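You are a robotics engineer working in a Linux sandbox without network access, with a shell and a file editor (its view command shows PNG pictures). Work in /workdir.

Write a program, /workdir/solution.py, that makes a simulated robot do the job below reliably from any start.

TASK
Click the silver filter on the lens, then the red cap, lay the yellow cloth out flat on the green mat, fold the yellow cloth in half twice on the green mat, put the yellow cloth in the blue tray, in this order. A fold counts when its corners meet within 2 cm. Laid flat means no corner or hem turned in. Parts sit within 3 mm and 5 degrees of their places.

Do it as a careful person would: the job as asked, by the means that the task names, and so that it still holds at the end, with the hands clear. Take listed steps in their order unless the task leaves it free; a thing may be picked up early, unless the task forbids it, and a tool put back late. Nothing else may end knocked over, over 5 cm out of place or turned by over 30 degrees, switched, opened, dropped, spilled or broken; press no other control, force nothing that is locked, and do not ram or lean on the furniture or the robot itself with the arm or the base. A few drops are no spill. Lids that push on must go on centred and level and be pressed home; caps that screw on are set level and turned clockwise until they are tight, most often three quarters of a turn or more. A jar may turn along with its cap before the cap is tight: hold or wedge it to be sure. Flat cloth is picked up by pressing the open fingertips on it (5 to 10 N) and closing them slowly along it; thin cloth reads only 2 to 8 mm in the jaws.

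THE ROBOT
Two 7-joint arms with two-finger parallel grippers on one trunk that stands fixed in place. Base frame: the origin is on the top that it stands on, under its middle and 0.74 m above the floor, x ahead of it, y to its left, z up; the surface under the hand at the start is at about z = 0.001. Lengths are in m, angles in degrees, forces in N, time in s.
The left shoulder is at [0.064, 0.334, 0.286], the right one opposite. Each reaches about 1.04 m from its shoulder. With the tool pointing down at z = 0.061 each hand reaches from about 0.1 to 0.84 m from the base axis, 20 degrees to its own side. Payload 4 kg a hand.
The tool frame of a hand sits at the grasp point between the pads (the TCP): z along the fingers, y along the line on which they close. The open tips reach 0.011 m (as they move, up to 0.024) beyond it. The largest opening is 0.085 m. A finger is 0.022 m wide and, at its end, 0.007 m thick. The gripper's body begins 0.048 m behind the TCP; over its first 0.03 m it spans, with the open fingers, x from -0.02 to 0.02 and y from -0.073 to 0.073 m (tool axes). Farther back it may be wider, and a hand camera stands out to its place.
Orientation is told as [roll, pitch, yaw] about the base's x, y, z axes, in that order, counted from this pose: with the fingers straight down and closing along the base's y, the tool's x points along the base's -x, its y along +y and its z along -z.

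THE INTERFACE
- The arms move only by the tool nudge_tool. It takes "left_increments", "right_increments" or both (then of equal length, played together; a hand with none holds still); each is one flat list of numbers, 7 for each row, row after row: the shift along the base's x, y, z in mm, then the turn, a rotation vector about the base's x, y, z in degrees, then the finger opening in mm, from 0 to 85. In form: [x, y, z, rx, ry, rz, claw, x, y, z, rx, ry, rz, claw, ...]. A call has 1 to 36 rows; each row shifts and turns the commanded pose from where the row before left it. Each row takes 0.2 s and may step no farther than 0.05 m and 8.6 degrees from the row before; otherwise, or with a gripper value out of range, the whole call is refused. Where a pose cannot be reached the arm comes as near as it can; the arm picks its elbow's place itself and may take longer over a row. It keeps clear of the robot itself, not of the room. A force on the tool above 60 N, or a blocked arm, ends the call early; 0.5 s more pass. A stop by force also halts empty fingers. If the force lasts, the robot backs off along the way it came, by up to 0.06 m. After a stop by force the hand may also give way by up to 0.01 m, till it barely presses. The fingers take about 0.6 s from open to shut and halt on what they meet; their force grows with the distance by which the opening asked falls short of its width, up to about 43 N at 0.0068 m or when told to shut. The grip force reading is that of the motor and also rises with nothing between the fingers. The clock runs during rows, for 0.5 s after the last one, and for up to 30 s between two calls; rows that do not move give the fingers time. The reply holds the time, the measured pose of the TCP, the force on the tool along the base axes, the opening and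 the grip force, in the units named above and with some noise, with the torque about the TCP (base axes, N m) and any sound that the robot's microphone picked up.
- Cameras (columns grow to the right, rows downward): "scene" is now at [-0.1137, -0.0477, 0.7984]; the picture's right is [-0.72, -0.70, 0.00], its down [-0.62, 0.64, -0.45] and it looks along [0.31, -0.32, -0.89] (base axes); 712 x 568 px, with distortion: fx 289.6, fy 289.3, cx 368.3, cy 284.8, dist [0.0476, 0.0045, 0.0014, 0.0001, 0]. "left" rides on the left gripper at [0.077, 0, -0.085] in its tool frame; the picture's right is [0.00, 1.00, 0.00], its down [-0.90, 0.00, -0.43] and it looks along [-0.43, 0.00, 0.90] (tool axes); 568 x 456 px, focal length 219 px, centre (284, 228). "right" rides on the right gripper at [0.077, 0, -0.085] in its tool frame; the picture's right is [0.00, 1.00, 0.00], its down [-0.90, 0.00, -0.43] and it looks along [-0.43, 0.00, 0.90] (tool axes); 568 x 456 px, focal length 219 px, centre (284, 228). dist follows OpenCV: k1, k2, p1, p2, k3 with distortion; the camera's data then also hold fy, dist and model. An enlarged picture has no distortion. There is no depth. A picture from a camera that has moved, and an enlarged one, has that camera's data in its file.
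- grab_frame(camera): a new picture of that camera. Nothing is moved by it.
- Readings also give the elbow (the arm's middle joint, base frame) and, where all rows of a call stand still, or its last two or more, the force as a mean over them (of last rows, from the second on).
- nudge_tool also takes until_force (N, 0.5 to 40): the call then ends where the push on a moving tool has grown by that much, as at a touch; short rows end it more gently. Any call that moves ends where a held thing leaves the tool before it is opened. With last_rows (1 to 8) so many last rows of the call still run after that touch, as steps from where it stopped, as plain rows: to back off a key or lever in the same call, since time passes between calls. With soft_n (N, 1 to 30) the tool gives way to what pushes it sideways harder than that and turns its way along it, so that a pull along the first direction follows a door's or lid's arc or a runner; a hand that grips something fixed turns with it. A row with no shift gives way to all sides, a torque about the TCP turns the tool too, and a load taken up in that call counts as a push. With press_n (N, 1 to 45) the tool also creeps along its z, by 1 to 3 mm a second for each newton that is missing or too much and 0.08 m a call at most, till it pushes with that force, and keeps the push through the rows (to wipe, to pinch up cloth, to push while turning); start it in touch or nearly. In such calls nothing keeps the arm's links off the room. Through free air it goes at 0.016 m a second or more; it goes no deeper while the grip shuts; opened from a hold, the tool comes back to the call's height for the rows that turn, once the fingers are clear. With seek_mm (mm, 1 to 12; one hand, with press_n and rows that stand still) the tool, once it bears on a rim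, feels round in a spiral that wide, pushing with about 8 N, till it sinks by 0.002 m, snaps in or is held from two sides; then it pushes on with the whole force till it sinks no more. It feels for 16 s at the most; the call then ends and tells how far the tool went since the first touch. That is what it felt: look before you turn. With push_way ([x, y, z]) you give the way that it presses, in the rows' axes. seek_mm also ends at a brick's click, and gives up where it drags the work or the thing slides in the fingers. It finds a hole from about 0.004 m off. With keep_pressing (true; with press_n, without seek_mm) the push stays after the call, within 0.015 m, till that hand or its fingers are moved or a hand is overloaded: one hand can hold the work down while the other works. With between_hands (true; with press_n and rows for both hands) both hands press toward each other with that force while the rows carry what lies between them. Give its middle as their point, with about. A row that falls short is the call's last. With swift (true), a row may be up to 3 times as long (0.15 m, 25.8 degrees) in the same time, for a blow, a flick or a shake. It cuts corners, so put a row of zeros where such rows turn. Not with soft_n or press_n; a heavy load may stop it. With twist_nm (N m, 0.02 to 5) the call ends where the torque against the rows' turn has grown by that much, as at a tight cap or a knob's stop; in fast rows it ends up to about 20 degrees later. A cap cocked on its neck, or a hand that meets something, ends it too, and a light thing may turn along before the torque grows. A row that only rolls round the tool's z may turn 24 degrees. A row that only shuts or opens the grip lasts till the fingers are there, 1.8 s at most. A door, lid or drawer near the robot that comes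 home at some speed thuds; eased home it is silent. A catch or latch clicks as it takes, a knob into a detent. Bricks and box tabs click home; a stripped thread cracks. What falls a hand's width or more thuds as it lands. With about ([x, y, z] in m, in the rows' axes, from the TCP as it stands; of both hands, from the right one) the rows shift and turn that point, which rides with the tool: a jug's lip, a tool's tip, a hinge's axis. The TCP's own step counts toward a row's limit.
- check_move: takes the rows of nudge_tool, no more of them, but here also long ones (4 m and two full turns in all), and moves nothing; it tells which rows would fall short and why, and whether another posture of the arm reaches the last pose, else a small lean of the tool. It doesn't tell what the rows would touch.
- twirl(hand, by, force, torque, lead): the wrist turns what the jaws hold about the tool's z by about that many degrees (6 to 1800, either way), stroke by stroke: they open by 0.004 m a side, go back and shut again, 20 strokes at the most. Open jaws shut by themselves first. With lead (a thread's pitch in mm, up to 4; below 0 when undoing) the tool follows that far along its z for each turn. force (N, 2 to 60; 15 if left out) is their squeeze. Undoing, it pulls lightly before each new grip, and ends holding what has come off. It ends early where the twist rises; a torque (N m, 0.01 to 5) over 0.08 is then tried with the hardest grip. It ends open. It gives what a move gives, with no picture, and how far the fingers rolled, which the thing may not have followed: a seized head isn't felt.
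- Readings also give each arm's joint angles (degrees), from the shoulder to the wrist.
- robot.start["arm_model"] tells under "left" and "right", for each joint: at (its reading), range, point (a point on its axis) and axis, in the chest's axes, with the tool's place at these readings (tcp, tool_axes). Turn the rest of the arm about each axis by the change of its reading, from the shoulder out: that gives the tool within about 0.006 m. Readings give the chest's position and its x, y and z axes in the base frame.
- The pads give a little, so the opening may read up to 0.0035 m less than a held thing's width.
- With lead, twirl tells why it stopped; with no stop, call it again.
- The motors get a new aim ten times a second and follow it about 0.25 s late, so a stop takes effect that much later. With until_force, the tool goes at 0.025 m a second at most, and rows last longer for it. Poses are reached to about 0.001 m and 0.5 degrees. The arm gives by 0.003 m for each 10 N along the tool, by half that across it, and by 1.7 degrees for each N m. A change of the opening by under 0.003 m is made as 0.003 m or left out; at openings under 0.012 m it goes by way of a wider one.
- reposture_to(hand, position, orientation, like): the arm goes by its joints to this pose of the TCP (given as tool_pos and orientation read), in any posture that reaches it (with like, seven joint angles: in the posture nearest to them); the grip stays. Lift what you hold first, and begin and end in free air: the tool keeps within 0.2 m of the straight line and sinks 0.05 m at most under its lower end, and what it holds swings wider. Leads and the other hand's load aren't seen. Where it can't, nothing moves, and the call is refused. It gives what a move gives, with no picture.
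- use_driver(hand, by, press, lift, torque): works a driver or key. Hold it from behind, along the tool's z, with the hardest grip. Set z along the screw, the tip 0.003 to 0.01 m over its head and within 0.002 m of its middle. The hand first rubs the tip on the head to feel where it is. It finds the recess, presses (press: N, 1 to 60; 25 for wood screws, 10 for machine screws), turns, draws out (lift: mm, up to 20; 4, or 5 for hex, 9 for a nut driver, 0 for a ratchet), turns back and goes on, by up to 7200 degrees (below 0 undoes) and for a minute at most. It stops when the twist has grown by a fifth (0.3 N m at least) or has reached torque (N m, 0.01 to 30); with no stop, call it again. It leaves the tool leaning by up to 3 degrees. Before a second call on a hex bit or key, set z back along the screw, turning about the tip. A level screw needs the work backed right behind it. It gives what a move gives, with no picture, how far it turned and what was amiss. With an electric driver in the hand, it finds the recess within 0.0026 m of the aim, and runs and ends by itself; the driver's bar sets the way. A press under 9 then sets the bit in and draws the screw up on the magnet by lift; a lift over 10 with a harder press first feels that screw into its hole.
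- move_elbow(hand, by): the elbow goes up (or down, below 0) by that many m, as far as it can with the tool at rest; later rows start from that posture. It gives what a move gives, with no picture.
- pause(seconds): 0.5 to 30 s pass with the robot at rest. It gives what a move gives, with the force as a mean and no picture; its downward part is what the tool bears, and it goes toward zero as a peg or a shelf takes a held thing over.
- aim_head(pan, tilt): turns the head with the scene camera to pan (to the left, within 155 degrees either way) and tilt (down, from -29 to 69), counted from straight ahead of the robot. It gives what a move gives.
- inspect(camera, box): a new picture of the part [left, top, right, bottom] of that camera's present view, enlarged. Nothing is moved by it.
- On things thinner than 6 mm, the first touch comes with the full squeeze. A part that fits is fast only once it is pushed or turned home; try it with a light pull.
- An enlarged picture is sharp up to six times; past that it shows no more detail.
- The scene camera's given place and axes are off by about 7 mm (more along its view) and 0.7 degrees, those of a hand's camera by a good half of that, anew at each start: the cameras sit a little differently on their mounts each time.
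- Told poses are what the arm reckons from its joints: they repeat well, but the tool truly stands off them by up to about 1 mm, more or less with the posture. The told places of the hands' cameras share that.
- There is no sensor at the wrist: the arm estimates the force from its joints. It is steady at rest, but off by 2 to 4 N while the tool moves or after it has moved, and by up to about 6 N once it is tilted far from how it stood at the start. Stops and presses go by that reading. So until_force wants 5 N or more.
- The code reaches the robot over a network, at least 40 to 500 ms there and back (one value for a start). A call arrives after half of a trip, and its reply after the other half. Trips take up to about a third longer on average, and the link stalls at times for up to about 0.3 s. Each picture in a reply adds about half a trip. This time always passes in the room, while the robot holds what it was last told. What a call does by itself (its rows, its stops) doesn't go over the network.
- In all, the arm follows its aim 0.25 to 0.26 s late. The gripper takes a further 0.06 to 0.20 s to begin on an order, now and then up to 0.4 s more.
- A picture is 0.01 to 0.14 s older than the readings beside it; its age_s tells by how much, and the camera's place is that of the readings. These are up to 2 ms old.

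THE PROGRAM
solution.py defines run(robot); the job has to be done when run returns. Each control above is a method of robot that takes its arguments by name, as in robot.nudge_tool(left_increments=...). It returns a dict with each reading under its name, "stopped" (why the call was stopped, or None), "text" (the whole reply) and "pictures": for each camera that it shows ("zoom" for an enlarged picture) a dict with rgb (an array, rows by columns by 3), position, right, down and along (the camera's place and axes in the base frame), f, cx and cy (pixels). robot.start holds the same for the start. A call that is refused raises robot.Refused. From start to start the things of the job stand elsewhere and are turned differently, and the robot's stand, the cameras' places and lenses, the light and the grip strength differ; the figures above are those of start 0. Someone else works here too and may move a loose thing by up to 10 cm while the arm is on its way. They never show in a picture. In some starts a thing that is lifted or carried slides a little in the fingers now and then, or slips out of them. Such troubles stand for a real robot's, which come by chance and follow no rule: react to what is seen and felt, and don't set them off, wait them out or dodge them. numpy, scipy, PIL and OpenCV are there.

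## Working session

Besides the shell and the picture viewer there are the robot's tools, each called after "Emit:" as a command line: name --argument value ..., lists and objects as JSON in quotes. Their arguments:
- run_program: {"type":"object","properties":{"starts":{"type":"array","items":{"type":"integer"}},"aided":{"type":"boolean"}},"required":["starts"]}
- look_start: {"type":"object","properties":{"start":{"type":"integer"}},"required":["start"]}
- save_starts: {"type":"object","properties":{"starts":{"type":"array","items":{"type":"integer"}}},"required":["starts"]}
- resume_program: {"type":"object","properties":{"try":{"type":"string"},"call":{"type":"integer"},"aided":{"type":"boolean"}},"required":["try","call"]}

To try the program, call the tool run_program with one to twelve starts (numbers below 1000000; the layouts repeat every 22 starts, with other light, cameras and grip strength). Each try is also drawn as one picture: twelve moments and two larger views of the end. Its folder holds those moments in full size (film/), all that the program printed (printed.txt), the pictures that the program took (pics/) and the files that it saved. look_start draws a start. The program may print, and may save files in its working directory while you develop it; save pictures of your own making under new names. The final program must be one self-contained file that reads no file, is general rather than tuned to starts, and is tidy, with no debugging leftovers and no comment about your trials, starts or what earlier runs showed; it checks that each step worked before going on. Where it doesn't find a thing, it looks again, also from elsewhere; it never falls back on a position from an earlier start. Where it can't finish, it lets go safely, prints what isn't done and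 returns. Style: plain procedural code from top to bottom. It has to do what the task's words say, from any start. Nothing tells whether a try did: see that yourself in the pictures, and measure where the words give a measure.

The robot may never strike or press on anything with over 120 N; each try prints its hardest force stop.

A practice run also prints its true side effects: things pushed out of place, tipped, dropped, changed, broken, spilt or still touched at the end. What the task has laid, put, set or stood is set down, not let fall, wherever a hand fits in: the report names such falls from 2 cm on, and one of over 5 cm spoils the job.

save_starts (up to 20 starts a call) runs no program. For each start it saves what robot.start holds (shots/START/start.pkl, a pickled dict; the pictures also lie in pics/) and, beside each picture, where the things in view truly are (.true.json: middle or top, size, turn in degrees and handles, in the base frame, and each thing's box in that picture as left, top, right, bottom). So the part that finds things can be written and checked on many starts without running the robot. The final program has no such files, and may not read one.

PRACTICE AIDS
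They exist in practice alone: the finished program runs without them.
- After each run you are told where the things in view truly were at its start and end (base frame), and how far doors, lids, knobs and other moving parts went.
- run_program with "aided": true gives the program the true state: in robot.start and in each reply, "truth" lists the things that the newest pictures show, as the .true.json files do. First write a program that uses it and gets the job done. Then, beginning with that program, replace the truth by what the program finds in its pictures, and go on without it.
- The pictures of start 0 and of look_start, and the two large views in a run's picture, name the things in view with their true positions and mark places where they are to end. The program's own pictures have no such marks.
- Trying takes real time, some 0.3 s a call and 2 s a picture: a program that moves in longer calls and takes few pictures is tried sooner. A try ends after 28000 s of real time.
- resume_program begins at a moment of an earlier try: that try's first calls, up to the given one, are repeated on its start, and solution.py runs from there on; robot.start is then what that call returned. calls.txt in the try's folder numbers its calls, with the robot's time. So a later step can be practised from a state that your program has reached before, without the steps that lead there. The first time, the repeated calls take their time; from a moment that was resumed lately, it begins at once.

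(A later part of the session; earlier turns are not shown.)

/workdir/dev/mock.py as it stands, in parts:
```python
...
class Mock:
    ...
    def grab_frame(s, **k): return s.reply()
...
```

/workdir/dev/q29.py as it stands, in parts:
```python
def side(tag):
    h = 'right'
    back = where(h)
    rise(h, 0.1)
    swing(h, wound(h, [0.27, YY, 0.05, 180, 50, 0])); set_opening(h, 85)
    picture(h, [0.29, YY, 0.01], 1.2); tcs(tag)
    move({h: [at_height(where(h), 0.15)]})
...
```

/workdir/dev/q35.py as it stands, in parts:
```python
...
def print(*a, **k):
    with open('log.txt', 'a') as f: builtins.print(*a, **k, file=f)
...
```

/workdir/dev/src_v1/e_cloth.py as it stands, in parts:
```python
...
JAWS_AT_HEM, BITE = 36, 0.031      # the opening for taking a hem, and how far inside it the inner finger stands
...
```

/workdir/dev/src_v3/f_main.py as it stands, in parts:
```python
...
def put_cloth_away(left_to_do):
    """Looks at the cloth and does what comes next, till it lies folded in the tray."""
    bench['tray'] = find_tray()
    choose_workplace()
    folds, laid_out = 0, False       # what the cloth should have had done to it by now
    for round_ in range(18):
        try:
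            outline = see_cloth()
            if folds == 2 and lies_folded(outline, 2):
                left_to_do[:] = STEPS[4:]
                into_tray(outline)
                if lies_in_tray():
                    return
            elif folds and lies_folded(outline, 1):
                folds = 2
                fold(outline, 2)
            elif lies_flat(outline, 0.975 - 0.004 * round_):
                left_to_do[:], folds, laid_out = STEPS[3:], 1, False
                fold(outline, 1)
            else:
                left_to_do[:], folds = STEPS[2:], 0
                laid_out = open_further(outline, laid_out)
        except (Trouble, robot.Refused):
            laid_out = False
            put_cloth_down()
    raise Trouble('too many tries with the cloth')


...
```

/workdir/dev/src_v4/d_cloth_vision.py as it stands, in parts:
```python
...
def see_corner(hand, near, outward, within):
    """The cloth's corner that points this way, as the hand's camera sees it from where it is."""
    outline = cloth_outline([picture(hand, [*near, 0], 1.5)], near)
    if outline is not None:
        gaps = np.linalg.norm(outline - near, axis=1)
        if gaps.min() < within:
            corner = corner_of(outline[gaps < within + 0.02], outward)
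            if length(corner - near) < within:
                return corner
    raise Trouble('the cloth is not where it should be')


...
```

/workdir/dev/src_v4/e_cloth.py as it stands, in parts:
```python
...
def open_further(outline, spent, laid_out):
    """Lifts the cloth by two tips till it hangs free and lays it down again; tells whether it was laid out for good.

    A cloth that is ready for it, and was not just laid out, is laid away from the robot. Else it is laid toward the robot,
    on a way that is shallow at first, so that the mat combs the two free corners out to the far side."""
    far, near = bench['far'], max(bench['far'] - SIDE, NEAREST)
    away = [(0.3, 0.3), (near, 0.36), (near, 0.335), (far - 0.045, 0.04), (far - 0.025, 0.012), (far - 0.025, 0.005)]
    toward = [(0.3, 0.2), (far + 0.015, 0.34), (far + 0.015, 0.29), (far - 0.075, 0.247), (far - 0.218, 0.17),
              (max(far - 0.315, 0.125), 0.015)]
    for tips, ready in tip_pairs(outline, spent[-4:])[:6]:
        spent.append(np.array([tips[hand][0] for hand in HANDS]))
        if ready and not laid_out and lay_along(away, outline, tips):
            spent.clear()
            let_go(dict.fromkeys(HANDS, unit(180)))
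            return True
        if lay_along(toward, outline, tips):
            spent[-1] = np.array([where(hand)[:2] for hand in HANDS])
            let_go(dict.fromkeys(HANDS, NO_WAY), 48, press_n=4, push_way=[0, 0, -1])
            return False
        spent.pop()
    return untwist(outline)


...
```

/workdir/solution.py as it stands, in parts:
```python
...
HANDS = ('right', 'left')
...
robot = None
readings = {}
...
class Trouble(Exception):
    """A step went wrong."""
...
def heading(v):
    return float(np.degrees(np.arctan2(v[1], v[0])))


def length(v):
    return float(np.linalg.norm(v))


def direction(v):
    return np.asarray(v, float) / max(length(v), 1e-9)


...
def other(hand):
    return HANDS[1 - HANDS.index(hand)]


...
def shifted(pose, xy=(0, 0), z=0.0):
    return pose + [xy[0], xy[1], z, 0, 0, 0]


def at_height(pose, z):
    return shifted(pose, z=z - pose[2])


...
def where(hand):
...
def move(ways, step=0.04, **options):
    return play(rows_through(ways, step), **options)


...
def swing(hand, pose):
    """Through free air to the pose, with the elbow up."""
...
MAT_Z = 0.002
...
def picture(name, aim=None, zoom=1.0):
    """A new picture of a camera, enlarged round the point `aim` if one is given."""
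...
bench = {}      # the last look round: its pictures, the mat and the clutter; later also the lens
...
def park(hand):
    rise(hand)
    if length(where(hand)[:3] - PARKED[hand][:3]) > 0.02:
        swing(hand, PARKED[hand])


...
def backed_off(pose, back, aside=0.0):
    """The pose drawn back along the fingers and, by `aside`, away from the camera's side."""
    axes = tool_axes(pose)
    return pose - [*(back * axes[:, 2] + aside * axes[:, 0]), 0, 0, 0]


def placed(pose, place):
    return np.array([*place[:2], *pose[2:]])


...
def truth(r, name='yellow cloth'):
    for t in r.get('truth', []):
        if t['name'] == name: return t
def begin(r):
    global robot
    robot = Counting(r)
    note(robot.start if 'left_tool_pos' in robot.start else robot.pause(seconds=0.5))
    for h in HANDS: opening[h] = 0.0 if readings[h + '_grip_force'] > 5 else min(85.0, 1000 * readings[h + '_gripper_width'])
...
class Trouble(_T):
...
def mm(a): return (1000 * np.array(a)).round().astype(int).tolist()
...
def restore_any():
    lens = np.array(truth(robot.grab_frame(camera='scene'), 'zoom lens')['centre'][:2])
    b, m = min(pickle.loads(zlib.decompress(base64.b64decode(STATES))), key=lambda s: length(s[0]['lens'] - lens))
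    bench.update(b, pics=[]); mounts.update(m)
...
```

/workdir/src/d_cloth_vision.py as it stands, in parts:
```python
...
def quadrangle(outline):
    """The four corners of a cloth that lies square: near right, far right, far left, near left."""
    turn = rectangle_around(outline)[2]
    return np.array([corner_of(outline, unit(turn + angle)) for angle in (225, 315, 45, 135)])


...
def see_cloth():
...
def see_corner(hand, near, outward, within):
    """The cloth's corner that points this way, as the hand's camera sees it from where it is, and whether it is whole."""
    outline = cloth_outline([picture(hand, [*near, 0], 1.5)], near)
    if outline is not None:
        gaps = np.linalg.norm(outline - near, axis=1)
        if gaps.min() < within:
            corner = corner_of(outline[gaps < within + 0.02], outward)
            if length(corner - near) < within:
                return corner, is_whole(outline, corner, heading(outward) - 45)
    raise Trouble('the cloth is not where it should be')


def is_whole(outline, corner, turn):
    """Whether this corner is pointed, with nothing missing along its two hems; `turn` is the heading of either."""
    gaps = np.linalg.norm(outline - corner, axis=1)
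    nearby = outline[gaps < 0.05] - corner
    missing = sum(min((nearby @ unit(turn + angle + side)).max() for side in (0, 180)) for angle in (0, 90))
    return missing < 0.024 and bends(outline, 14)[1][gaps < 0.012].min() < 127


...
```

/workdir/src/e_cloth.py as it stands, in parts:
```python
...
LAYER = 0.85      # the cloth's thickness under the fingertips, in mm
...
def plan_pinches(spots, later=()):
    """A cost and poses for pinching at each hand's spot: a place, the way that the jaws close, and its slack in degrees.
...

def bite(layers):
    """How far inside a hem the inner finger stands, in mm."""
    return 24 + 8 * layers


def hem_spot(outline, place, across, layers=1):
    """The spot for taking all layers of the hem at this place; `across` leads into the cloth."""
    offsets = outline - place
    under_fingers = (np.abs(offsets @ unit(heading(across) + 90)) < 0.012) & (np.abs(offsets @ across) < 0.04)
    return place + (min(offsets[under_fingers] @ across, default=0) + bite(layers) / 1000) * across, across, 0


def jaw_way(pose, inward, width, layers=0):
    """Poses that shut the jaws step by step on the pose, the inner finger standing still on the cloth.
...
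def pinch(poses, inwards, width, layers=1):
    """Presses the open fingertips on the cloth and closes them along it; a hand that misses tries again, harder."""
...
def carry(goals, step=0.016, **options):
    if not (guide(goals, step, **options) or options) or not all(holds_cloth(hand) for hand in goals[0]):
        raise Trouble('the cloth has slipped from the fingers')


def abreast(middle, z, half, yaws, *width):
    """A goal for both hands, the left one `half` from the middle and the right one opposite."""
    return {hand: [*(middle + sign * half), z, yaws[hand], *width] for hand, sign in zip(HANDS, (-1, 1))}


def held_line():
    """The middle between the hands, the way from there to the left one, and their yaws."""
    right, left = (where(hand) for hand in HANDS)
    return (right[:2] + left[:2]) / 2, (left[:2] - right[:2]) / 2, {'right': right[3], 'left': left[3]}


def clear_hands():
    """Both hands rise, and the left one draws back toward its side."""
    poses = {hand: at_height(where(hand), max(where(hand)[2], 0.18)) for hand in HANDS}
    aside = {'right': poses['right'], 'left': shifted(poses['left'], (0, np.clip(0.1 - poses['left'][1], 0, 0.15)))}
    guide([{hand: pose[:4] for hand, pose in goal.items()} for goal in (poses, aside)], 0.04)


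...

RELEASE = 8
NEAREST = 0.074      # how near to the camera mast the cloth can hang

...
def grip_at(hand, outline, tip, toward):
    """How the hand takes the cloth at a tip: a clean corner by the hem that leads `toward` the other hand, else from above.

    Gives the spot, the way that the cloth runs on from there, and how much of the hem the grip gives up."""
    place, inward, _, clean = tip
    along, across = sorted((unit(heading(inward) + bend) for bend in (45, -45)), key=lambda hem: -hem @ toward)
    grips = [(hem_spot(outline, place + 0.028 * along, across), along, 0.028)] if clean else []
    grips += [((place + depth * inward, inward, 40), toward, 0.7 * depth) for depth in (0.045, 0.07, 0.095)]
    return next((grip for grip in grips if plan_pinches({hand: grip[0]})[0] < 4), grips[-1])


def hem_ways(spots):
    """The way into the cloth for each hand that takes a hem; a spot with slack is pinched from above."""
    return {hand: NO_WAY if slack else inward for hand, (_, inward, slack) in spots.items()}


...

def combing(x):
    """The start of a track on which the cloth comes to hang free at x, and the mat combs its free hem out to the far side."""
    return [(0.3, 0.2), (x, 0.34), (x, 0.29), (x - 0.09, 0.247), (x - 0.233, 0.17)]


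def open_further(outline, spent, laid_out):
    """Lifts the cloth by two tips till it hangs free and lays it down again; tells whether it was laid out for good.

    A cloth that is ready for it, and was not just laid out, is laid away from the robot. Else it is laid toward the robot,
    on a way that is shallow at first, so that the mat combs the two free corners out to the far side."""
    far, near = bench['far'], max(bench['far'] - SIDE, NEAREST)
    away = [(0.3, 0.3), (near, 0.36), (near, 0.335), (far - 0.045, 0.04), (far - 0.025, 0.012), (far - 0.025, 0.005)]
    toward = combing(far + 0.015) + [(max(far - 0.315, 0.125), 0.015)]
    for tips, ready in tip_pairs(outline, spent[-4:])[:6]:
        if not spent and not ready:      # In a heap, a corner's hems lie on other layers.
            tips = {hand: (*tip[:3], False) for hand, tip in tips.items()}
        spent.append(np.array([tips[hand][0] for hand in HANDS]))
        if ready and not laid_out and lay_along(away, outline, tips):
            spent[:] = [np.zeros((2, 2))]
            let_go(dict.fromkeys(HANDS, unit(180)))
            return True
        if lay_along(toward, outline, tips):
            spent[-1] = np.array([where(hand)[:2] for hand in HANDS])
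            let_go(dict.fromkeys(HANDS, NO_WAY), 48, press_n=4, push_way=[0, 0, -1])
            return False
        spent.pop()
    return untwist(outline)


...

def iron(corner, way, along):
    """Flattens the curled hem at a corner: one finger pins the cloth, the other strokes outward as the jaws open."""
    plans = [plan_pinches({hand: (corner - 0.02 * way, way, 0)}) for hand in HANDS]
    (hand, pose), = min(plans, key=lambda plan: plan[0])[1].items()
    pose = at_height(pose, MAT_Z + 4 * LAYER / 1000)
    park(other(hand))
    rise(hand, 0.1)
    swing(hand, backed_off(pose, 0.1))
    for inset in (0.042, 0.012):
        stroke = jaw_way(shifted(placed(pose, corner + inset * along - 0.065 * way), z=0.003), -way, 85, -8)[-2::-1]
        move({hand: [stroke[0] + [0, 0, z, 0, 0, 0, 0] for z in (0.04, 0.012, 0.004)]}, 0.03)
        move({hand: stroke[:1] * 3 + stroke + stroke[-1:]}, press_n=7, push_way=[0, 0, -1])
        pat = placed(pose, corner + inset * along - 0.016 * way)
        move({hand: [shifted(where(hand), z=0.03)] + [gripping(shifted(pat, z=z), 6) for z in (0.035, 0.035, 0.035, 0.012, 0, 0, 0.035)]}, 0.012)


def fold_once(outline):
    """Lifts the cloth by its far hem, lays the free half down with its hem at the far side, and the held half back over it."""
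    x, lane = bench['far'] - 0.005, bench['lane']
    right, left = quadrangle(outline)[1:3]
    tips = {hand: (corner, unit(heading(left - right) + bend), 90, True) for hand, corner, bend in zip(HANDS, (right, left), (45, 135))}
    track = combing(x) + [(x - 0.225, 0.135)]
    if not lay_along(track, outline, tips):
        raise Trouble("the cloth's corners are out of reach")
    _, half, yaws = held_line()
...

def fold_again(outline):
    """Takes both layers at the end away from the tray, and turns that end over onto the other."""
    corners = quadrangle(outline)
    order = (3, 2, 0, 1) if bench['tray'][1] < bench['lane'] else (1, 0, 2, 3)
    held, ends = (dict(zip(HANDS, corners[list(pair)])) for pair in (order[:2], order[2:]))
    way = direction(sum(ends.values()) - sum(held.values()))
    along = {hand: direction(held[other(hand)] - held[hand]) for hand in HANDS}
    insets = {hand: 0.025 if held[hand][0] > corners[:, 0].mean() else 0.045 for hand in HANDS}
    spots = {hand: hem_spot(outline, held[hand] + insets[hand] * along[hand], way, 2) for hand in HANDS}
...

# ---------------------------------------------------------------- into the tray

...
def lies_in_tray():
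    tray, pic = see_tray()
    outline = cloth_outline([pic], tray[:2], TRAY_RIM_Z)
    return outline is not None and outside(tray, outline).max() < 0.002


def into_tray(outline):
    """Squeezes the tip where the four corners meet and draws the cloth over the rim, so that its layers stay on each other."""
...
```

```bash
cd /workdir; mkdir -p dev/src_v5; cp src/*.py dev/src_v5/; cat dev/states.py; cat dev/lg.py; python3 - <<'EOF'
import re
p='/workdir/src/e_cloth.py'; s=open(p).read()
s=s.replace('''def bite(layers):
    """How far inside a hem the inner finger stands, in mm."""
    return 24 + 8 * layers


def hem_spot(outline, place, across, layers=1):
    """The spot for taking all layers of the hem at this place; `across` leads into the cloth."""
''','''def hem_spot(outline, place, across, bite):
    """The spot for taking all layers of the hem at this place: `bite` inside it, the way that `across` leads."""
''')
s=s.replace("default=0) + bite(layers) / 1000) * across","default=0) + bite) * across")
s=s.replace("hem_spot(outline, place + 0.028 * along, across)","hem_spot(outline, place + 0.028 * along, across, 0.032)")
s=s.replace("RELEASE = 8\n","")
a=s.index("def iron("); b=s.index("# ---------------------------------------------------------------- into the tray")
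s=s[:a]+'''BITE = 0.064      # how far inside the hem the cloth is taken for a fold


def iron(corner, way, along, layers):
    """Flattens the creased hem at a corner: one finger pins the cloth, the other strokes outward as the jaws open."""
    plans = [plan_pinches({hand: (corner - 0.02 * way, way, 0)}) for hand in HANDS]
    (hand, pose), = min(plans, key=lambda plan: plan[0])[1].items()
    pose = at_height(pose, MAT_Z + layers * LAYER / 1000)
    park(other(hand))
    rise(hand, 0.1)
    swing(hand, backed_off(pose, 0.1))
    for inset in (0.042, 0.012):
        stroke = jaw_way(shifted(placed(pose, corner + inset * along - 0.085 * way), z=0.003), -way, 85, -4)[-2::-1]
        move({hand: [stroke[0] + [0, 0, z, 0, 0, 0, 0] for z in (0.04, 0.04, 0.04, 0.012, 0.004)]}, 0.03)
        move({hand: stroke[:1] * 3 + stroke + stroke[-1:]}, press_n=7, push_way=[0, 0, -1])
        rise(hand, 0.045)


def fold(outline, times):
    """Turns one end of the cloth over onto the other: the first time toward the robot, the second toward the tray."""
    corners = quadrangle(outline)
    order = (1, 2, 0, 3) if times == 1 else (3, 2, 0, 1) if bench['tray'][1] < bench['lane'] else (1, 0, 2, 3)
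    held, ends = (dict(zip(HANDS, corners[list(pair)])) for pair in (order[:2], order[2:]))
    way = direction(sum(ends.values()) - sum(held.values()))
    along = {hand: direction(held[other(hand)] - held[hand]) for hand in HANDS}
    insets = {hand: 0.025 if times == 2 and held[hand][0] > corners[:, 0].mean() else 0.045 for hand in HANDS}
    spots = {hand: hem_spot(outline, held[hand] + insets[hand] * along[hand], way, BITE) for hand in HANDS}
    cost, poses = plan_pinches(spots, [{hand: [*(spots[hand][0] + 0.1 * way), 0.012, 0] for hand in HANDS}])
    if cost > 40:
        raise Trouble("the cloth's corners are out of reach")
    pinch(poses, hem_ways(spots), 1000 * BITE + 8, times)

    def targets(expected, within):
        return {hand: see_corner(hand, expected[hand], way - along[hand], within) for hand in HANDS}

    def between(ends):
        return sum(ends[hand] + insets[hand] * along[hand] for hand in HANDS) / 2

    # Lifted straight up, the cloth draws its other end along, into easy reach.
    middle, half, yaws = held_line()
    back = 0.045 if times == 2 else np.clip(bench['far'] - 0.005 - middle[0], 0, 0.15)
    carry([abreast(middle - back * way, 0.22, half, yaws)], 0.02)
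    ends = targets({hand: held[hand] + (0.225 - back) * way for hand in HANDS}, 0.06)
    for steps, within in (([(0.19, 0.11)], 0.04), ([(0.14, 0.09), (0.09, 0.045)], 0.025)):
        carry([abreast(between(ends) - behind * way, z, half, yaws) for behind, z in steps])
        ends = targets(ends, within)
        half = direction(ends['left'] - ends['right']) * length(half)
        way = direction(way - (way @ direction(half)) * direction(half))
    landing = between(ends) - (BITE - 0.008) * way

    def stroke(steps):
        return [abreast(landing + ahead / 1000 * way, MAT_Z + 0.002 * times + z / 1000, half, yaws, *width) for ahead, z, *width in steps]

    carry(stroke([(0, 7)]))
    # The rear finger tips the standing hem over.
    guide(stroke([(4, 7, 12), (14, 16, 24), (30, 30, 30), (50, 42, 30), (55, 70, 30)]), 0.009)
    clear_hands()
    for hand, sign in zip(HANDS, (1, -1)):
        iron(ends[hand], way, sign * direction(half), 2 * times)


'''+s[b:]
s=s.replace('''def combing(x):
    """The start of a track on which the cloth comes to hang free at x, and the mat combs its free hem out to the far side."""
    return [(0.3, 0.2), (x, 0.34), (x, 0.29), (x - 0.09, 0.247), (x - 0.233, 0.17)]


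''','')
s=s.replace("    toward = combing(far + 0.015) + [(max(far - 0.315, 0.125), 0.015)]\n","""    toward = [(0.3, 0.2), (far + 0.015, 0.34), (far + 0.015, 0.29), (far - 0.075, 0.247), (far - 0.218, 0.17),
              (max(far - 0.315, 0.125), 0.015)]
""")
open(p,'w').write(s)
p='/workdir/src/d_cloth_vision.py'; s=open(p).read()
s=s.replace("as the hand's camera sees it from where it is, and whether it is whole.","as the hand's camera sees it from where it is.")
s=s.replace("return corner, is_whole(outline, corner, heading(outward) - 45)","return corner")
open(p,'w').write(s)
p='/workdir/src/f_main.py'; s=open(p).read()
s=s.replace("fold_again(outline)","fold(outline, 2)").replace("fold_once(outline)","fold(outline, 1)")
open(p,'w').write(s)
EOF
cat > dev/q37.py <<'EOF'
import builtins, sys
def rel(tag):
    t = truth(robot.grab_frame(camera='scene'))
    print(tag.ljust(8), t and ' '.join('%d,%d,%d' % tuple(mm(p)) for p in t['own_corners']), '| hand', ' '.join('%d,%d,%d' % tuple(mm(where(h)[:3])) for h in HANDS if where(h)[2] < 0.25), [round(1e4 * readings[h + '_gripper_width']) for h in HANDS])
_guide = guide
def guide(goals, *a, **k):
    f = sys._getframe(1); n = f.f_code.co_name; L = f.f_locals
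    if n == 'fold':
        rel('landed'); print('  seen', [mm(L['ends'][h]) for h in HANDS]); [picture(h, where(h)[:3], 2) for h in HANDS]
    r = _guide(goals, *a, **k)
    if n == 'fold': rel('released'); [picture(h, [*L['ends'][h], 0], 2) for h in HANDS]
    return r
_rise = rise
def rise(hand, z=0.18):
    _rise(hand, z)
    if z == 0.045: rel('stroked'); picture(hand, where(hand)[:3] * [1, 1, 0], 1.5)
def run(r):
    begin(r); restore_any()
    for n in (1, 2):
        outline = see_cloth(); rel('before')
        fold(outline, n)
    outline = see_cloth(); rel('square')
    into_tray(outline); print(lies_in_tray()); rel('end')
EOF
dev/mk.sh q37; python3 dev/states.py 105_start3; tail -c 300 solution.py | cut -c1-100
```

```text
# states.py RUN_startN ... : appends a STATES table to solution.py
import sys,zlib,base64,pickle
T=[]
for r in sys.argv[1:]:
    b,m=pickle.load(open('/workdir/runs/%s/state.pkl'%r,'rb')); b.pop('views',0); b.pop('scene',0); T.append((b,m))
open('/workdir/solution.py','a').write('\nSTATES = %r\n'%base64.b64encode(zlib.compress(pickle.dumps(T))))
import sys,glob,re,ast,numpy as np,itertools,os
def gaps(C,pairs): 
    C=np.array(C); return '%d/%d'%(max(np.linalg.norm((C[i]-C[j])[:2]) for i,j in pairs),max(np.linalg.norm(C[i]-C[j]) for i,j in pairs))
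def g(C,op):
    if op is None: return ''
    if op<0.33: return gaps(C,list(itertools.combinations(range(4),2)))
    if 0.45<op<0.56: return min((gaps(C,p) for p in ([(0,1),(2,3)],[(0,3),(1,2)])),key=lambda s:int(s.split('/')[0]))
    return ''
for R in sorted(glob.glob('/workdir/runs/%s_*'%sys.argv[1]),key=lambda r:int(r.split('start')[1])):
    f=R+'/log.txt'; out=[]
    if not os.path.exists(f): f=R+'/printed.txt'
    for l in open(f):
        l=l.strip()
        m=re.search(r'see_cloth (#\d+ )?\(a([\d.]+),\[.*?\],(.*)\)$',l)
        if m:
            t=ast.literal_eval(m[3]); out.append('%s%s'%((m[1] or '').strip()+':',m[2][:4])+(('<%s>'%g(t[1],t[0])).replace('<>','') if t else '')); continue
        m=re.match(r'TRUE (\w+) (\S+) (\S+)',l)
        if m and m[1] in ('landed','released','pinched','hanging','laid','down'): continue
        if m: out.append(m[1]+('<%s>'%g(ast.literal_eval(m[2]),float(m[3])) if m[2]!='None' else '?')); continue
        m=re.match(r'(draw_open|lay_out|fold|into_tray|untwist) \[.*?\] (.*)',l)
        if m: out.append(m[1][0].upper()+re.sub(r'\[\d+(, \d+)?\]| ','',m[2])[:90].replace("miss['left']",'ml').replace("miss['right']",'mr').replace("miss['right','left']",'mb')); continue
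        if l.startswith(('HANDS','TRUE [')): continue
        if l.startswith('!'):
            if "['heard: snap']" in l: continue
            out.append('!{'+re.sub(r'stopped in row|; the commanded.*|hand|the ','',l[l.index('['):])[2:90].strip()+'}'); continue
        if 'click_on' in l: out.append(l.split()[2][0]+l.split()[3]); continue
        out.append('{'+re.sub(r'\[\(\[.*','',l)[:100]+'}')
    print(R.split('start')[1]+'|',' '.join(out))
/mP/T7fu4//Zk/98Vf/+KX/pHf8tO/44vf9GP/4d/a+/bv3375D/+xf/1f+9af+Lv8qf/V3/mnv3n809/6xs/+zHd/02/5S7/vi7
```

Emit:
resume_program --try "105_start3" --call 106 --aided true

```text
start 3: the program ran to its end; ended at 603 s after 135 calls; force stops 0; side effects: none; picture: runs/111_start3/film.png
truly, at the start (base frame, m): zoom lens middle [0.227, -0.059, 0.033], turned -151.0 degrees; silver filter middle [0.128, -0.099, 0.011], turned 117.0 degrees; red cap middle [0.02, -0.126, 0.007], turned 120.0 degrees; yellow cloth middle [0.238, -0.47, 0.012], its own corners [[0.097, -0.547, 0.015], [0.243, -0.685, 0.003], [0.319, -0.378, 0.003], [0.306, -0.275, 0.01]], 43% lying open; green mat top [0.228, -0.43, 0.002], turned 90.0 degrees; lens tray top [0.145, -0.835, 0.004], turned -87.0 degrees; white stock carton middle [0.558, -0.6, 0.038], turned -84.0 degrees; dusting brush middle [0.548, -0.481, 0.004], turned -65.0 degrees; dust blower middle [0.568, -0.37, 0.063], turned 90.0 degrees; white stock carton middle [0.57, -0.678, 0.038], turned -93.0 degrees; white stock carton middle [0.563, -0.24, 0.03], turned -86.0 degrees; white stock carton middle [0.558, -0.756, 0.038], turned -88.0 degrees
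truly, at the end (base frame, m): zoom lens middle [0.226, -0.06, 0.033], turned -151.0 degrees; silver filter middle [0.226, -0.06, 0.067], turned 102.0 degrees; red cap middle [0.226, -0.06, 0.075], turned 75.0 degrees; yellow cloth middle [0.147, -0.828, 0.01], its own corners [[0.065, -0.913, 0.007], [0.167, -0.902, 0.006], [0.16, -0.916, 0.005], [0.057, -0.914, 0.008]], 24% lying open; green mat top [0.228, -0.43, 0.002], turned 90.0 degrees; lens tray top [0.145, -0.835, 0.004], turned -87.0 degrees; wiring chart middle [0.517, 0.315, 0.133], turned -90.0 degrees; blue tray middle [0.145, -0.835, 0.014], turned -87.0 degrees; white stock carton middle [0.558, -0.756, 0.038], turned -88.0 degrees; white stock carton middle [0.57, -0.678, 0.038], turned -93.0 degrees; blue patch plug middle [0.138, 0.095, 0.008], turned -25.0 degrees; white stock carton middle [0.558, -0.6, 0.038], turned -84.0 degrees; green patch plug middle [0.103, 0.12, 0.008], turned -25.0 degrees
before   113,-550,5 462,-540,5 457,-193,5 110,-192,3 | hand  [848, 460]
landed   318,-543,5 395,-538,18 429,-224,27 331,-189,3 | hand 378,-501,12 402,-243,15 [36, 32]
  seen [[317, -543], [351, -187]]
released 318,-543,5 403,-540,8 431,-202,6 333,-187,3 | hand 323,-496,74 348,-231,71 [304, 300]
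stroked  319,-544,5 409,-540,9 431,-202,6 333,-187,3 | hand 363,-505,42 [852, 300]
stroked  319,-545,5 414,-539,6 431,-202,6 333,-187,3 | hand 361,-535,43 [848, 300]
stroked  319,-545,5 414,-539,6 439,-204,7 336,-187,3 | hand 389,-234,42 [848, 848]
stroked  319,-545,5 414,-539,6 442,-204,7 337,-187,3 | hand 393,-203,43 [848, 852]
before   319,-545,5 414,-539,6 442,-204,7 337,-187,3 | hand  [848, 852]
landed   316,-364,5 414,-366,12 437,-314,41 329,-304,21 | hand 364,-311,14 456,-318,14 [32, 44]
  seen [[316, -365], [475, -377]]
released 315,-364,5 417,-369,5 418,-378,5 318,-370,5 | hand 357,-366,76 453,-374,75 [300, 300]
stroked  315,-364,4 417,-369,5 417,-378,6 315,-367,6 | hand 360,-325,43 [852, 300]
stroked  313,-361,4 415,-368,5 415,-377,5 312,-362,6 | hand 330,-323,43 [852, 300]
stroked  313,-361,4 413,-369,5 411,-381,3 307,-369,5 | hand 436,-331,43 [852, 300]
stroked  313,-361,4 413,-369,5 410,-382,3 306,-368,5 | hand 467,-334,44 [852, 300]
square   313,-361,4 413,-369,5 410,-382,3 306,-368,5 | hand  [852, 300]
True
end      65,-913,7 167,-902,6 160,-916,5 57,-914,8 | hand  [852, 300]
```

```bash
cd /workdir; cat dev/v.py; ls runs/111_start3/pics | head -40 | tr '\n' ' '; python3 dev/v.py 111_start3 4 0.6 zoom:0:12
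```

```text
# v.py RUN cols scale n1 n2 ... | 'zoom' : sheet of the program's pictures
import sys,glob,cv2,numpy as np,os
run,cols,s=sys.argv[1],int(sys.argv[2]),float(sys.argv[3]); ims=[]
fs=sorted(glob.glob(f'/workdir/runs/{run}/pics/*.png'))
sel=[]
for a in sys.argv[4:]:
    if a.isdigit(): sel+=[f for f in fs if int(os.path.basename(f).split('_')[0])==int(a)]
    else:
        k,*r=a.split(':'); L=[f for f in fs if k in os.path.basename(f)]; sel+=L[slice(*[int(x) if x else None for x in r])] if r else L
for f in sel:
    v=cv2.resize(cv2.imread(f),(int(568*s),int(456*s)),interpolation=cv2.INTER_AREA); cv2.putText(v,os.path.basename(f)[:-4],(3,14),0,0.45,(255,255,255)); ims.append(v)
while len(ims)%cols: ims.append(0*ims[0])
cv2.imwrite('/workdir/my/m.png',np.vstack([np.hstack(ims[i:i+cols]) for i in range(0,len(ims),cols)]))
136_scene.json 136_scene.png 137_scene.json 137_scene.png 138_scene.json 138_scene.png 141_right.json 141_right.png 143_right.json 143_right.png 144_scene.json 144_scene.png 148_scene.json 148_scene.png 152_zoom.json 152_zoom.png 153_zoom.json 153_zoom.png 155_zoom.json 155_zoom.png 156_zoom.json 156_zoom.png 159_zoom.json 159_zoom.png 160_zoom.json 160_zoom.png 162_scene.json 162_scene.png 163_zoom.json 163_zoom.png 164_zoom.json 164_zoom.png 166_scene.json 166_scene.png 167_zoom.json 167_zoom.png 168_zoom.json 168_zoom.png 175_scene.json 175_scene.png 
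```

View /workdir/my/m.png

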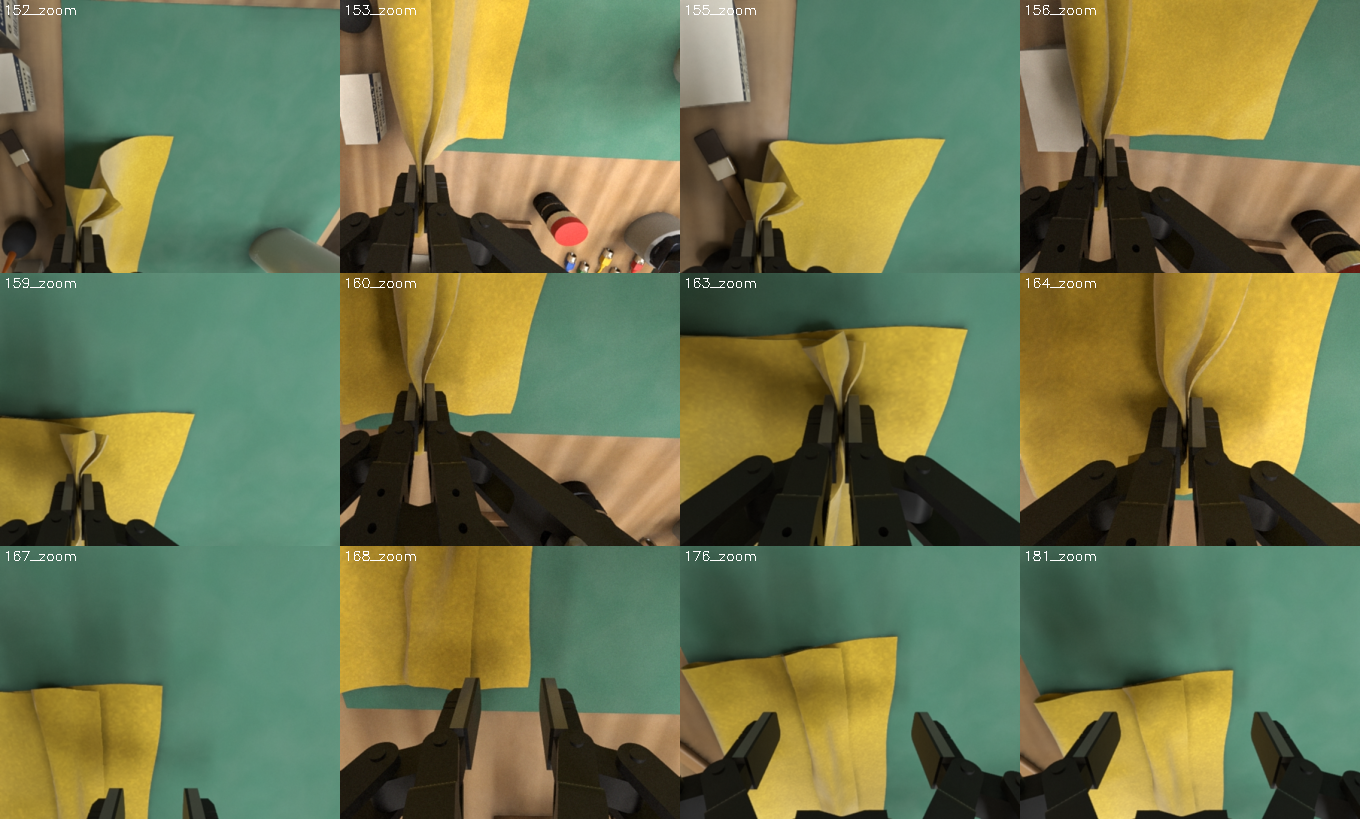

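```bash
cd /workdir; for r in $(ls -d runs/108_* | sort -t t -k3 -n); do echo "$(basename $r) $(grep -m1 '{' $r/log.txt)"; grep -m1 -B3 -A3 HANDS $r/log.txt | sed 's/^ *//; s/TRUE //; s/see_corner//; s/see_cloth//' | cut -c1-200 | tr '\n' ' ' ; echo; done
```

```text
108_start0   {16}
431  ([465,-522],True) 431  ([464,-174],True) landed [[442,-520,16],[460,-523,4],[462,-173,3],[453,-186,19]] 0.48 HANDS [[441,-497],[440,-206],[465,-522],[464,-174],[1000,3]] released [[453,-520,8],[466,-523,3],[462,-173,3],[462,-177,4]] 0.5 463  #167 (a0.516,[166,350,176,366],(0.5,[[448,-520,6],[467,-523,3],[462,-173,3],[468,-175,3]])) fold [(338,-201,361,6,0),(444,-209,181,0,0)]  [207, 37] 
108_start1   {8}
258  ([477,-562],True) 258  ([478,-212],True) landed [[474,-563,3],[454,-561,10],[466,-220,9],[476,-214,3]] 0.51 HANDS [[453,-538],[455,-243],[477,-562],[478,-212],[1000,-2]] released [[474,-563,3],[463,-564,13],[475,-217,5],[476,-214,3]] 0.51 297  #95 (a0.529,[171,348,182,360],(0.51,[[475,-563,3],[479,-570,3],[491,-225,8],[475,-214,3]])) fold [(357,-243,358,12,0),(468,-249,178,9,0)]  [65, 54] 
108_start2   {16}
264  ([475,-557],True) 264  ([469,-211],True) landed [[476,-556,3],[453,-554,18],[450,-218,16],[470,-211,3]] 0.49 HANDS [[451,-532],[445,-243],[475,-557],[469,-211],[1000,18]] released [[476,-556,3],[461,-559,24],[467,-216,5],[470,-211,3]] 0.49 300  #100 (a0.518,[166,352,168,361],(0.51,[[475,-556,3],[472,-551,6],[472,-212,3],[470,-210,3]])) fold [(348,-241,360,6,0),(446,-246,180,0,0)]  [83, 83] 
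108_start4   {16}
398  ([471,-555],True) 398  ([462,-210],True) landed [[473,-556,3],[458,-555,18],[448,-218,20],[469,-215,3]] 0.49 HANDS [[447,-532],[439,-240],[471,-555],[462,-210],[1000,27]] released [[473,-556,3],[464,-559,7],[456,-213,15],[469,-215,3]] 0.5 432  #144 (a0.503,[170,344,175,359],(0.51,[[473,-556,3],[469,-559,4],[460,-208,7],[470,-213,3]])) fold [(338,-239,361,6,0),(443,-246,181,0,0)]  [45, 26] 
108_start6   {8}
249  ([464,-551],True) 249  ([471,-200],True) landed [[467,-549,3],[446,-548,13],[458,-211,9],[471,-198,4]] 0.49 HANDS [[441,-524],[446,-232],[464,-551],[471,-200],[1000,-19]] released [[467,-550,3],[456,-550,10],[466,-209,6],[471,-198,3]] 0.5 285  #96 (a0.515,[173,352,171,360],(0.51,[[468,-549,3],[464,-550,5],[475,-205,4],[471,-197,3]])) fold [(342,-227,359,6,0),(443,-234,179,0,0)]  [81, 84] 
108_start8   {16}
230  ([469,-543],True) 230  ([472,-197],True) landed [[470,-542,3],[446,-541,17],[459,-204,16],[471,-196,3]] 0.49 HANDS [[445,-520],[447,-226],[469,-543],[472,-197],[1000,-7]] released [[470,-542,5],[470,-542,7],[472,-198,7],[471,-196,3]] 0.49 262  #96 (a0.516,[173,348,176,361],(0.51,[[471,-542,3],[477,-542,3],[476,-195,4],[471,-195,3]])) fold [(344,-225,360,6,0),(450,-230,180,0,0)]  [77, 63] 
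108_start10   {16}
248  ([476,-511],True) 248  ([473,-160],True) landed [[474,-512,3],[461,-509,18],[451,-170,18],[473,-162,3]] 0.5 HANDS [[453,-485],[450,-193],[476,-511],[473,-160],[1000,9]] released [[474,-512,3],[470,-512,6],[471,-168,6],[473,-162,3]] 0.51 283  #96 (a0.520,[175,349,171,363],(0.51,[[474,-512,3],[475,-513,4],[479,-167,3],[473,-162,3]])) fold [(349,-189,360,12,0),(450,-195,180,0,0)]  [90, 90] 
108_start11   {8}
247  ([468,-571],True) 247  ([470,-222],True) landed [[467,-572,3],[448,-569,12],[457,-232,10],[470,-222,3]] 0.5 HANDS [[444,-546],[445,-253],[468,-571],[470,-222],[1000,-4]] released [[468,-572,3],[460,-571,8],[466,-229,5],[469,-222,3]] 0.51 280  #98 (a0.508,[172,350,169,362],(0.51,[[467,-572,3],[468,-571,5],[465,-230,6],[469,-221,3]])) fold [(346,-250,359,6,0),(444,-257,179,3,0)]  [88, 37] 
108_start12   {8}
424  ([476,-491],True) 424  ([468,-136],True) landed [[472,-139,3],[466,-493,15],[453,-487,10],[454,-147,30]] 0.48 HANDS [[451,-461],[444,-173],[476,-491],[468,-136],[1000,22]] released [[475,-139,3],[471,-494,8],[463,-485,7],[460,-146,6]] 0.49 456  #169 (a0.506,[165,354,175,358],(0.5,[[475,-140,3],[471,-494,8],[464,-485,7],[459,-136,3]])) fold [(344,-185,361,12,0),(449,-174,181,-6,0)]  [60, 36] 
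108_start13   {8}

108_start16   {16}
240  ([458,-563],True) 240  ([478,-215],True) landed [[461,-563,3],[435,-559,18],[466,-219,19],[477,-214,3]] 0.47 HANDS [[436,-539],[453,-242],[458,-563],[478,-215],[998,-57]] released [[461,-563,3],[458,-561,9],[481,-219,9],[477,-214,3]] 0.49 274  #97 (a0.510,[174,348,176,363],(0.5,[[461,-563,3],[467,-561,3],[486,-218,4],[476,-214,3]])) fold [(355,-239,357,12,-1),(461,-250,177,6,0)]  [86, 82] 
108_start21   {8}
350  ([430,-166],True) 350  ([424,180],True) landed [[425,181,3],[413,179,12],[407,-159,8],[429,-167,3]] 0.49 HANDS [[407,-137],[401,156],[430,-166],[424,180],[1000,17]] released [[425,181,3],[418,182,9],[422,-159,5],[429,-167,3]] 0.51 389  #137 (a0.514,[171,350,172,363],(0.51,[[425,181,3],[424,184,5],[425,-156,5],[429,-167,3]])) fold [(405,-131,181,-12,0),(305,-143,1,12,0)]  [95, 75] 
```

```bash
cd /workdir; ls runs/108_start21/ runs/108_start21/film; grep -n "hardest" runs/108_start21/log.txt | cut -c1-200 | head; tail -25 runs/108_start21/log.txt | cut -c1-260; sed -n '150,215p' runs/108_start21/calls.txt | cut -c1-110 | awk 'NR%1==0' | tail -45
```

```text
runs/108_start21/:
calls.txt
film
film.png
log.txt
pics
printed.txt
solution.py
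state.pkl

runs/108_start21/film:
00_0s.png
01_60s.png
02_96s.png
03_153s.png
04_197s.png
05_262s.png
06_357s.png
07_424s.png
08_501s.png
09_551s.png
10_607s.png
11_636s.png
28:   ! 546.4 ['the left upper arm leant on something, up to 53 N', 'hardest press of base, trunk or arm so far: 46 N', 'stopped in row 31 (left hand): the arm was blocked (upper arm on something outs
30:   ! 547.4 ['the left upper arm leant on something, up to 11 N', 'hardest press of base, trunk or arm so far: 46 N']
31:   ! 548.6 ['hardest press of base, trunk or arm so far: 46 N']
32:   ! 550.6 ['the left upper arm leant on something, up to 26 N', 'hardest press of base, trunk or arm so far: 46 N', 'stopped in row 2 (left hand): the arm was blocked; the commanded pose is now th
33:   ! 552.4 ['hardest press of base, trunk or arm so far: 46 N']
34:   ! 553.9 ['hardest press of base, trunk or arm so far: 46 N']
36:    into_tray [(250,379,148,-10,6)]     ! 606.8 ['hardest press of base, trunk or arm so far: 46 N']
37:   ! 608.8 ['hardest press of base, trunk or arm so far: 46 N']
38:   ! 613.1 ['hardest press of base, trunk or arm so far: 46 N']
40:   ! 617.3 ['hardest press of base, trunk or arm so far: 46 N']
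  421 see_corner ([252,14],True)
  TRUE landed [[427,17,3],[426,19,5],[414,-15,19],[315,-104,7]] 0.26
  HANDS [[400,-10],[299,-13],[426,19],[252,14],[-26,1000]]
  TRUE released [[427,17,3],[426,19,4],[413,10,25],[315,-105,7]] 0.26
  500 see_cloth #184 (a0.274,[183,173,168,176],(0.27,[[428,16,3],[427,20,4],[421,11,20],[319,-104,7]]))
    into_tray [(278,10,132,0,0)]  [47]
   ! 546.4 ['the left upper arm leant on something, up to 53 N', 'hardest press of base, trunk or arm so far: 46 N', 'stopped in row 31 (left hand): the arm was blocked (upper arm on something outside); the comm
  TROUBLE 546 the cloth has slipped from the fingers [([0.36,-0.45,0.3,180,0,0],0.0853,0.1),([0.368,0.399,0.018,66,1,1],0.0047,34.1)]
   ! 547.4 ['the left upper arm leant on something, up to 11 N', 'hardest press of base, trunk or arm so far: 46 N']
   ! 548.6 ['hardest press of base, trunk or arm so far: 46 N']
   ! 550.6 ['the left upper arm leant on something, up to 26 N', 'hardest press of base, trunk or arm so far: 46 N', 'stopped in row 2 (left hand): the arm was blocked; the commanded pose is now the measured one
   ! 552.4 ['hardest press of base, trunk or arm so far: 46 N']
   ! 553.9 ['hardest press of base, trunk or arm so far: 46 N']
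  592 see_cloth #208 (a0.239,[165,167,162,171],(0.24,[[423,267,5],[423,279,6],[423,276,22],[289,322,10]]))
    into_tray [(250,379,148,-10,6)]     ! 606.8 ['hardest press of base, trunk or arm so far: 46 N']
   ! 608.8 ['hardest press of base, trunk or arm so far: 46 N']
   ! 613.1 ['hardest press of base, trunk or arm so far: 46 N']
[75]
   ! 617.3 ['hardest press of base, trunk or arm so far: 46 N']
  TRUE down [[427,248,5],[428,264,6],[428,270,24],[441,237,53]] 0.1
   ! 624.3 ['hardest press of base, trunk or arm so far: 46 N']
   ! 625.6 ['hardest press of base, trunk or arm so far: 46 N']
   ! 627.2 ['hardest press of base, trunk or arm so far: 46 N']
  1 lies_in_tray False
  TRUE end [[366,249,5],[393,265,5],[428,260,6],[449,205,32]] 0.18
171 468.7 s nudge_tool
172 472.6 s nudge_tool
173 476.1 s nudge_tool
174 476.4 s grab_frame
175 477.9 s nudge_tool
176 483.4 s reposture_to
177 484.9 s nudge_tool
178 486.7 s reposture_to
179 486.9 s grab_frame
180 488.8 s reposture_to
181 490.3 s nudge_tool
182 499.8 s reposture_to
183 500.0 s grab_frame
184 501.3 s grab_frame
185 510.8 s reposture_to
186 522.5 s reposture_to
187 522.7 s grab_frame
188 530.4 s reposture_to
189 531.6 s nudge_tool
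190 531.8 s grab_frame
191 533.6 s nudge_tool
192 539.4 s nudge_tool
193 546.4 s nudge_tool
194 547.4 s nudge_tool
195 548.6 s nudge_tool
196 550.6 s nudge_tool
197 550.8 s grab_frame
198 552.4 s nudge_tool
199 553.9 s nudge_tool
200 557.8 s reposture_to
201 558.0 s grab_frame
202 559.9 s reposture_to
203 569.3 s reposture_to
204 569.5 s grab_frame
205 580.1 s reposture_to
206 592.1 s reposture_to
207 592.3 s grab_frame
208 594.2 s grab_frame
209 595.6 s reposture_to
210 595.8 s grab_frame
211 605.1 s reposture_to
212 606.8 s nudge_tool
213 606.9 s grab_frame
214 608.8 s nudge_tool
215 613.1 s nudge_tool
```

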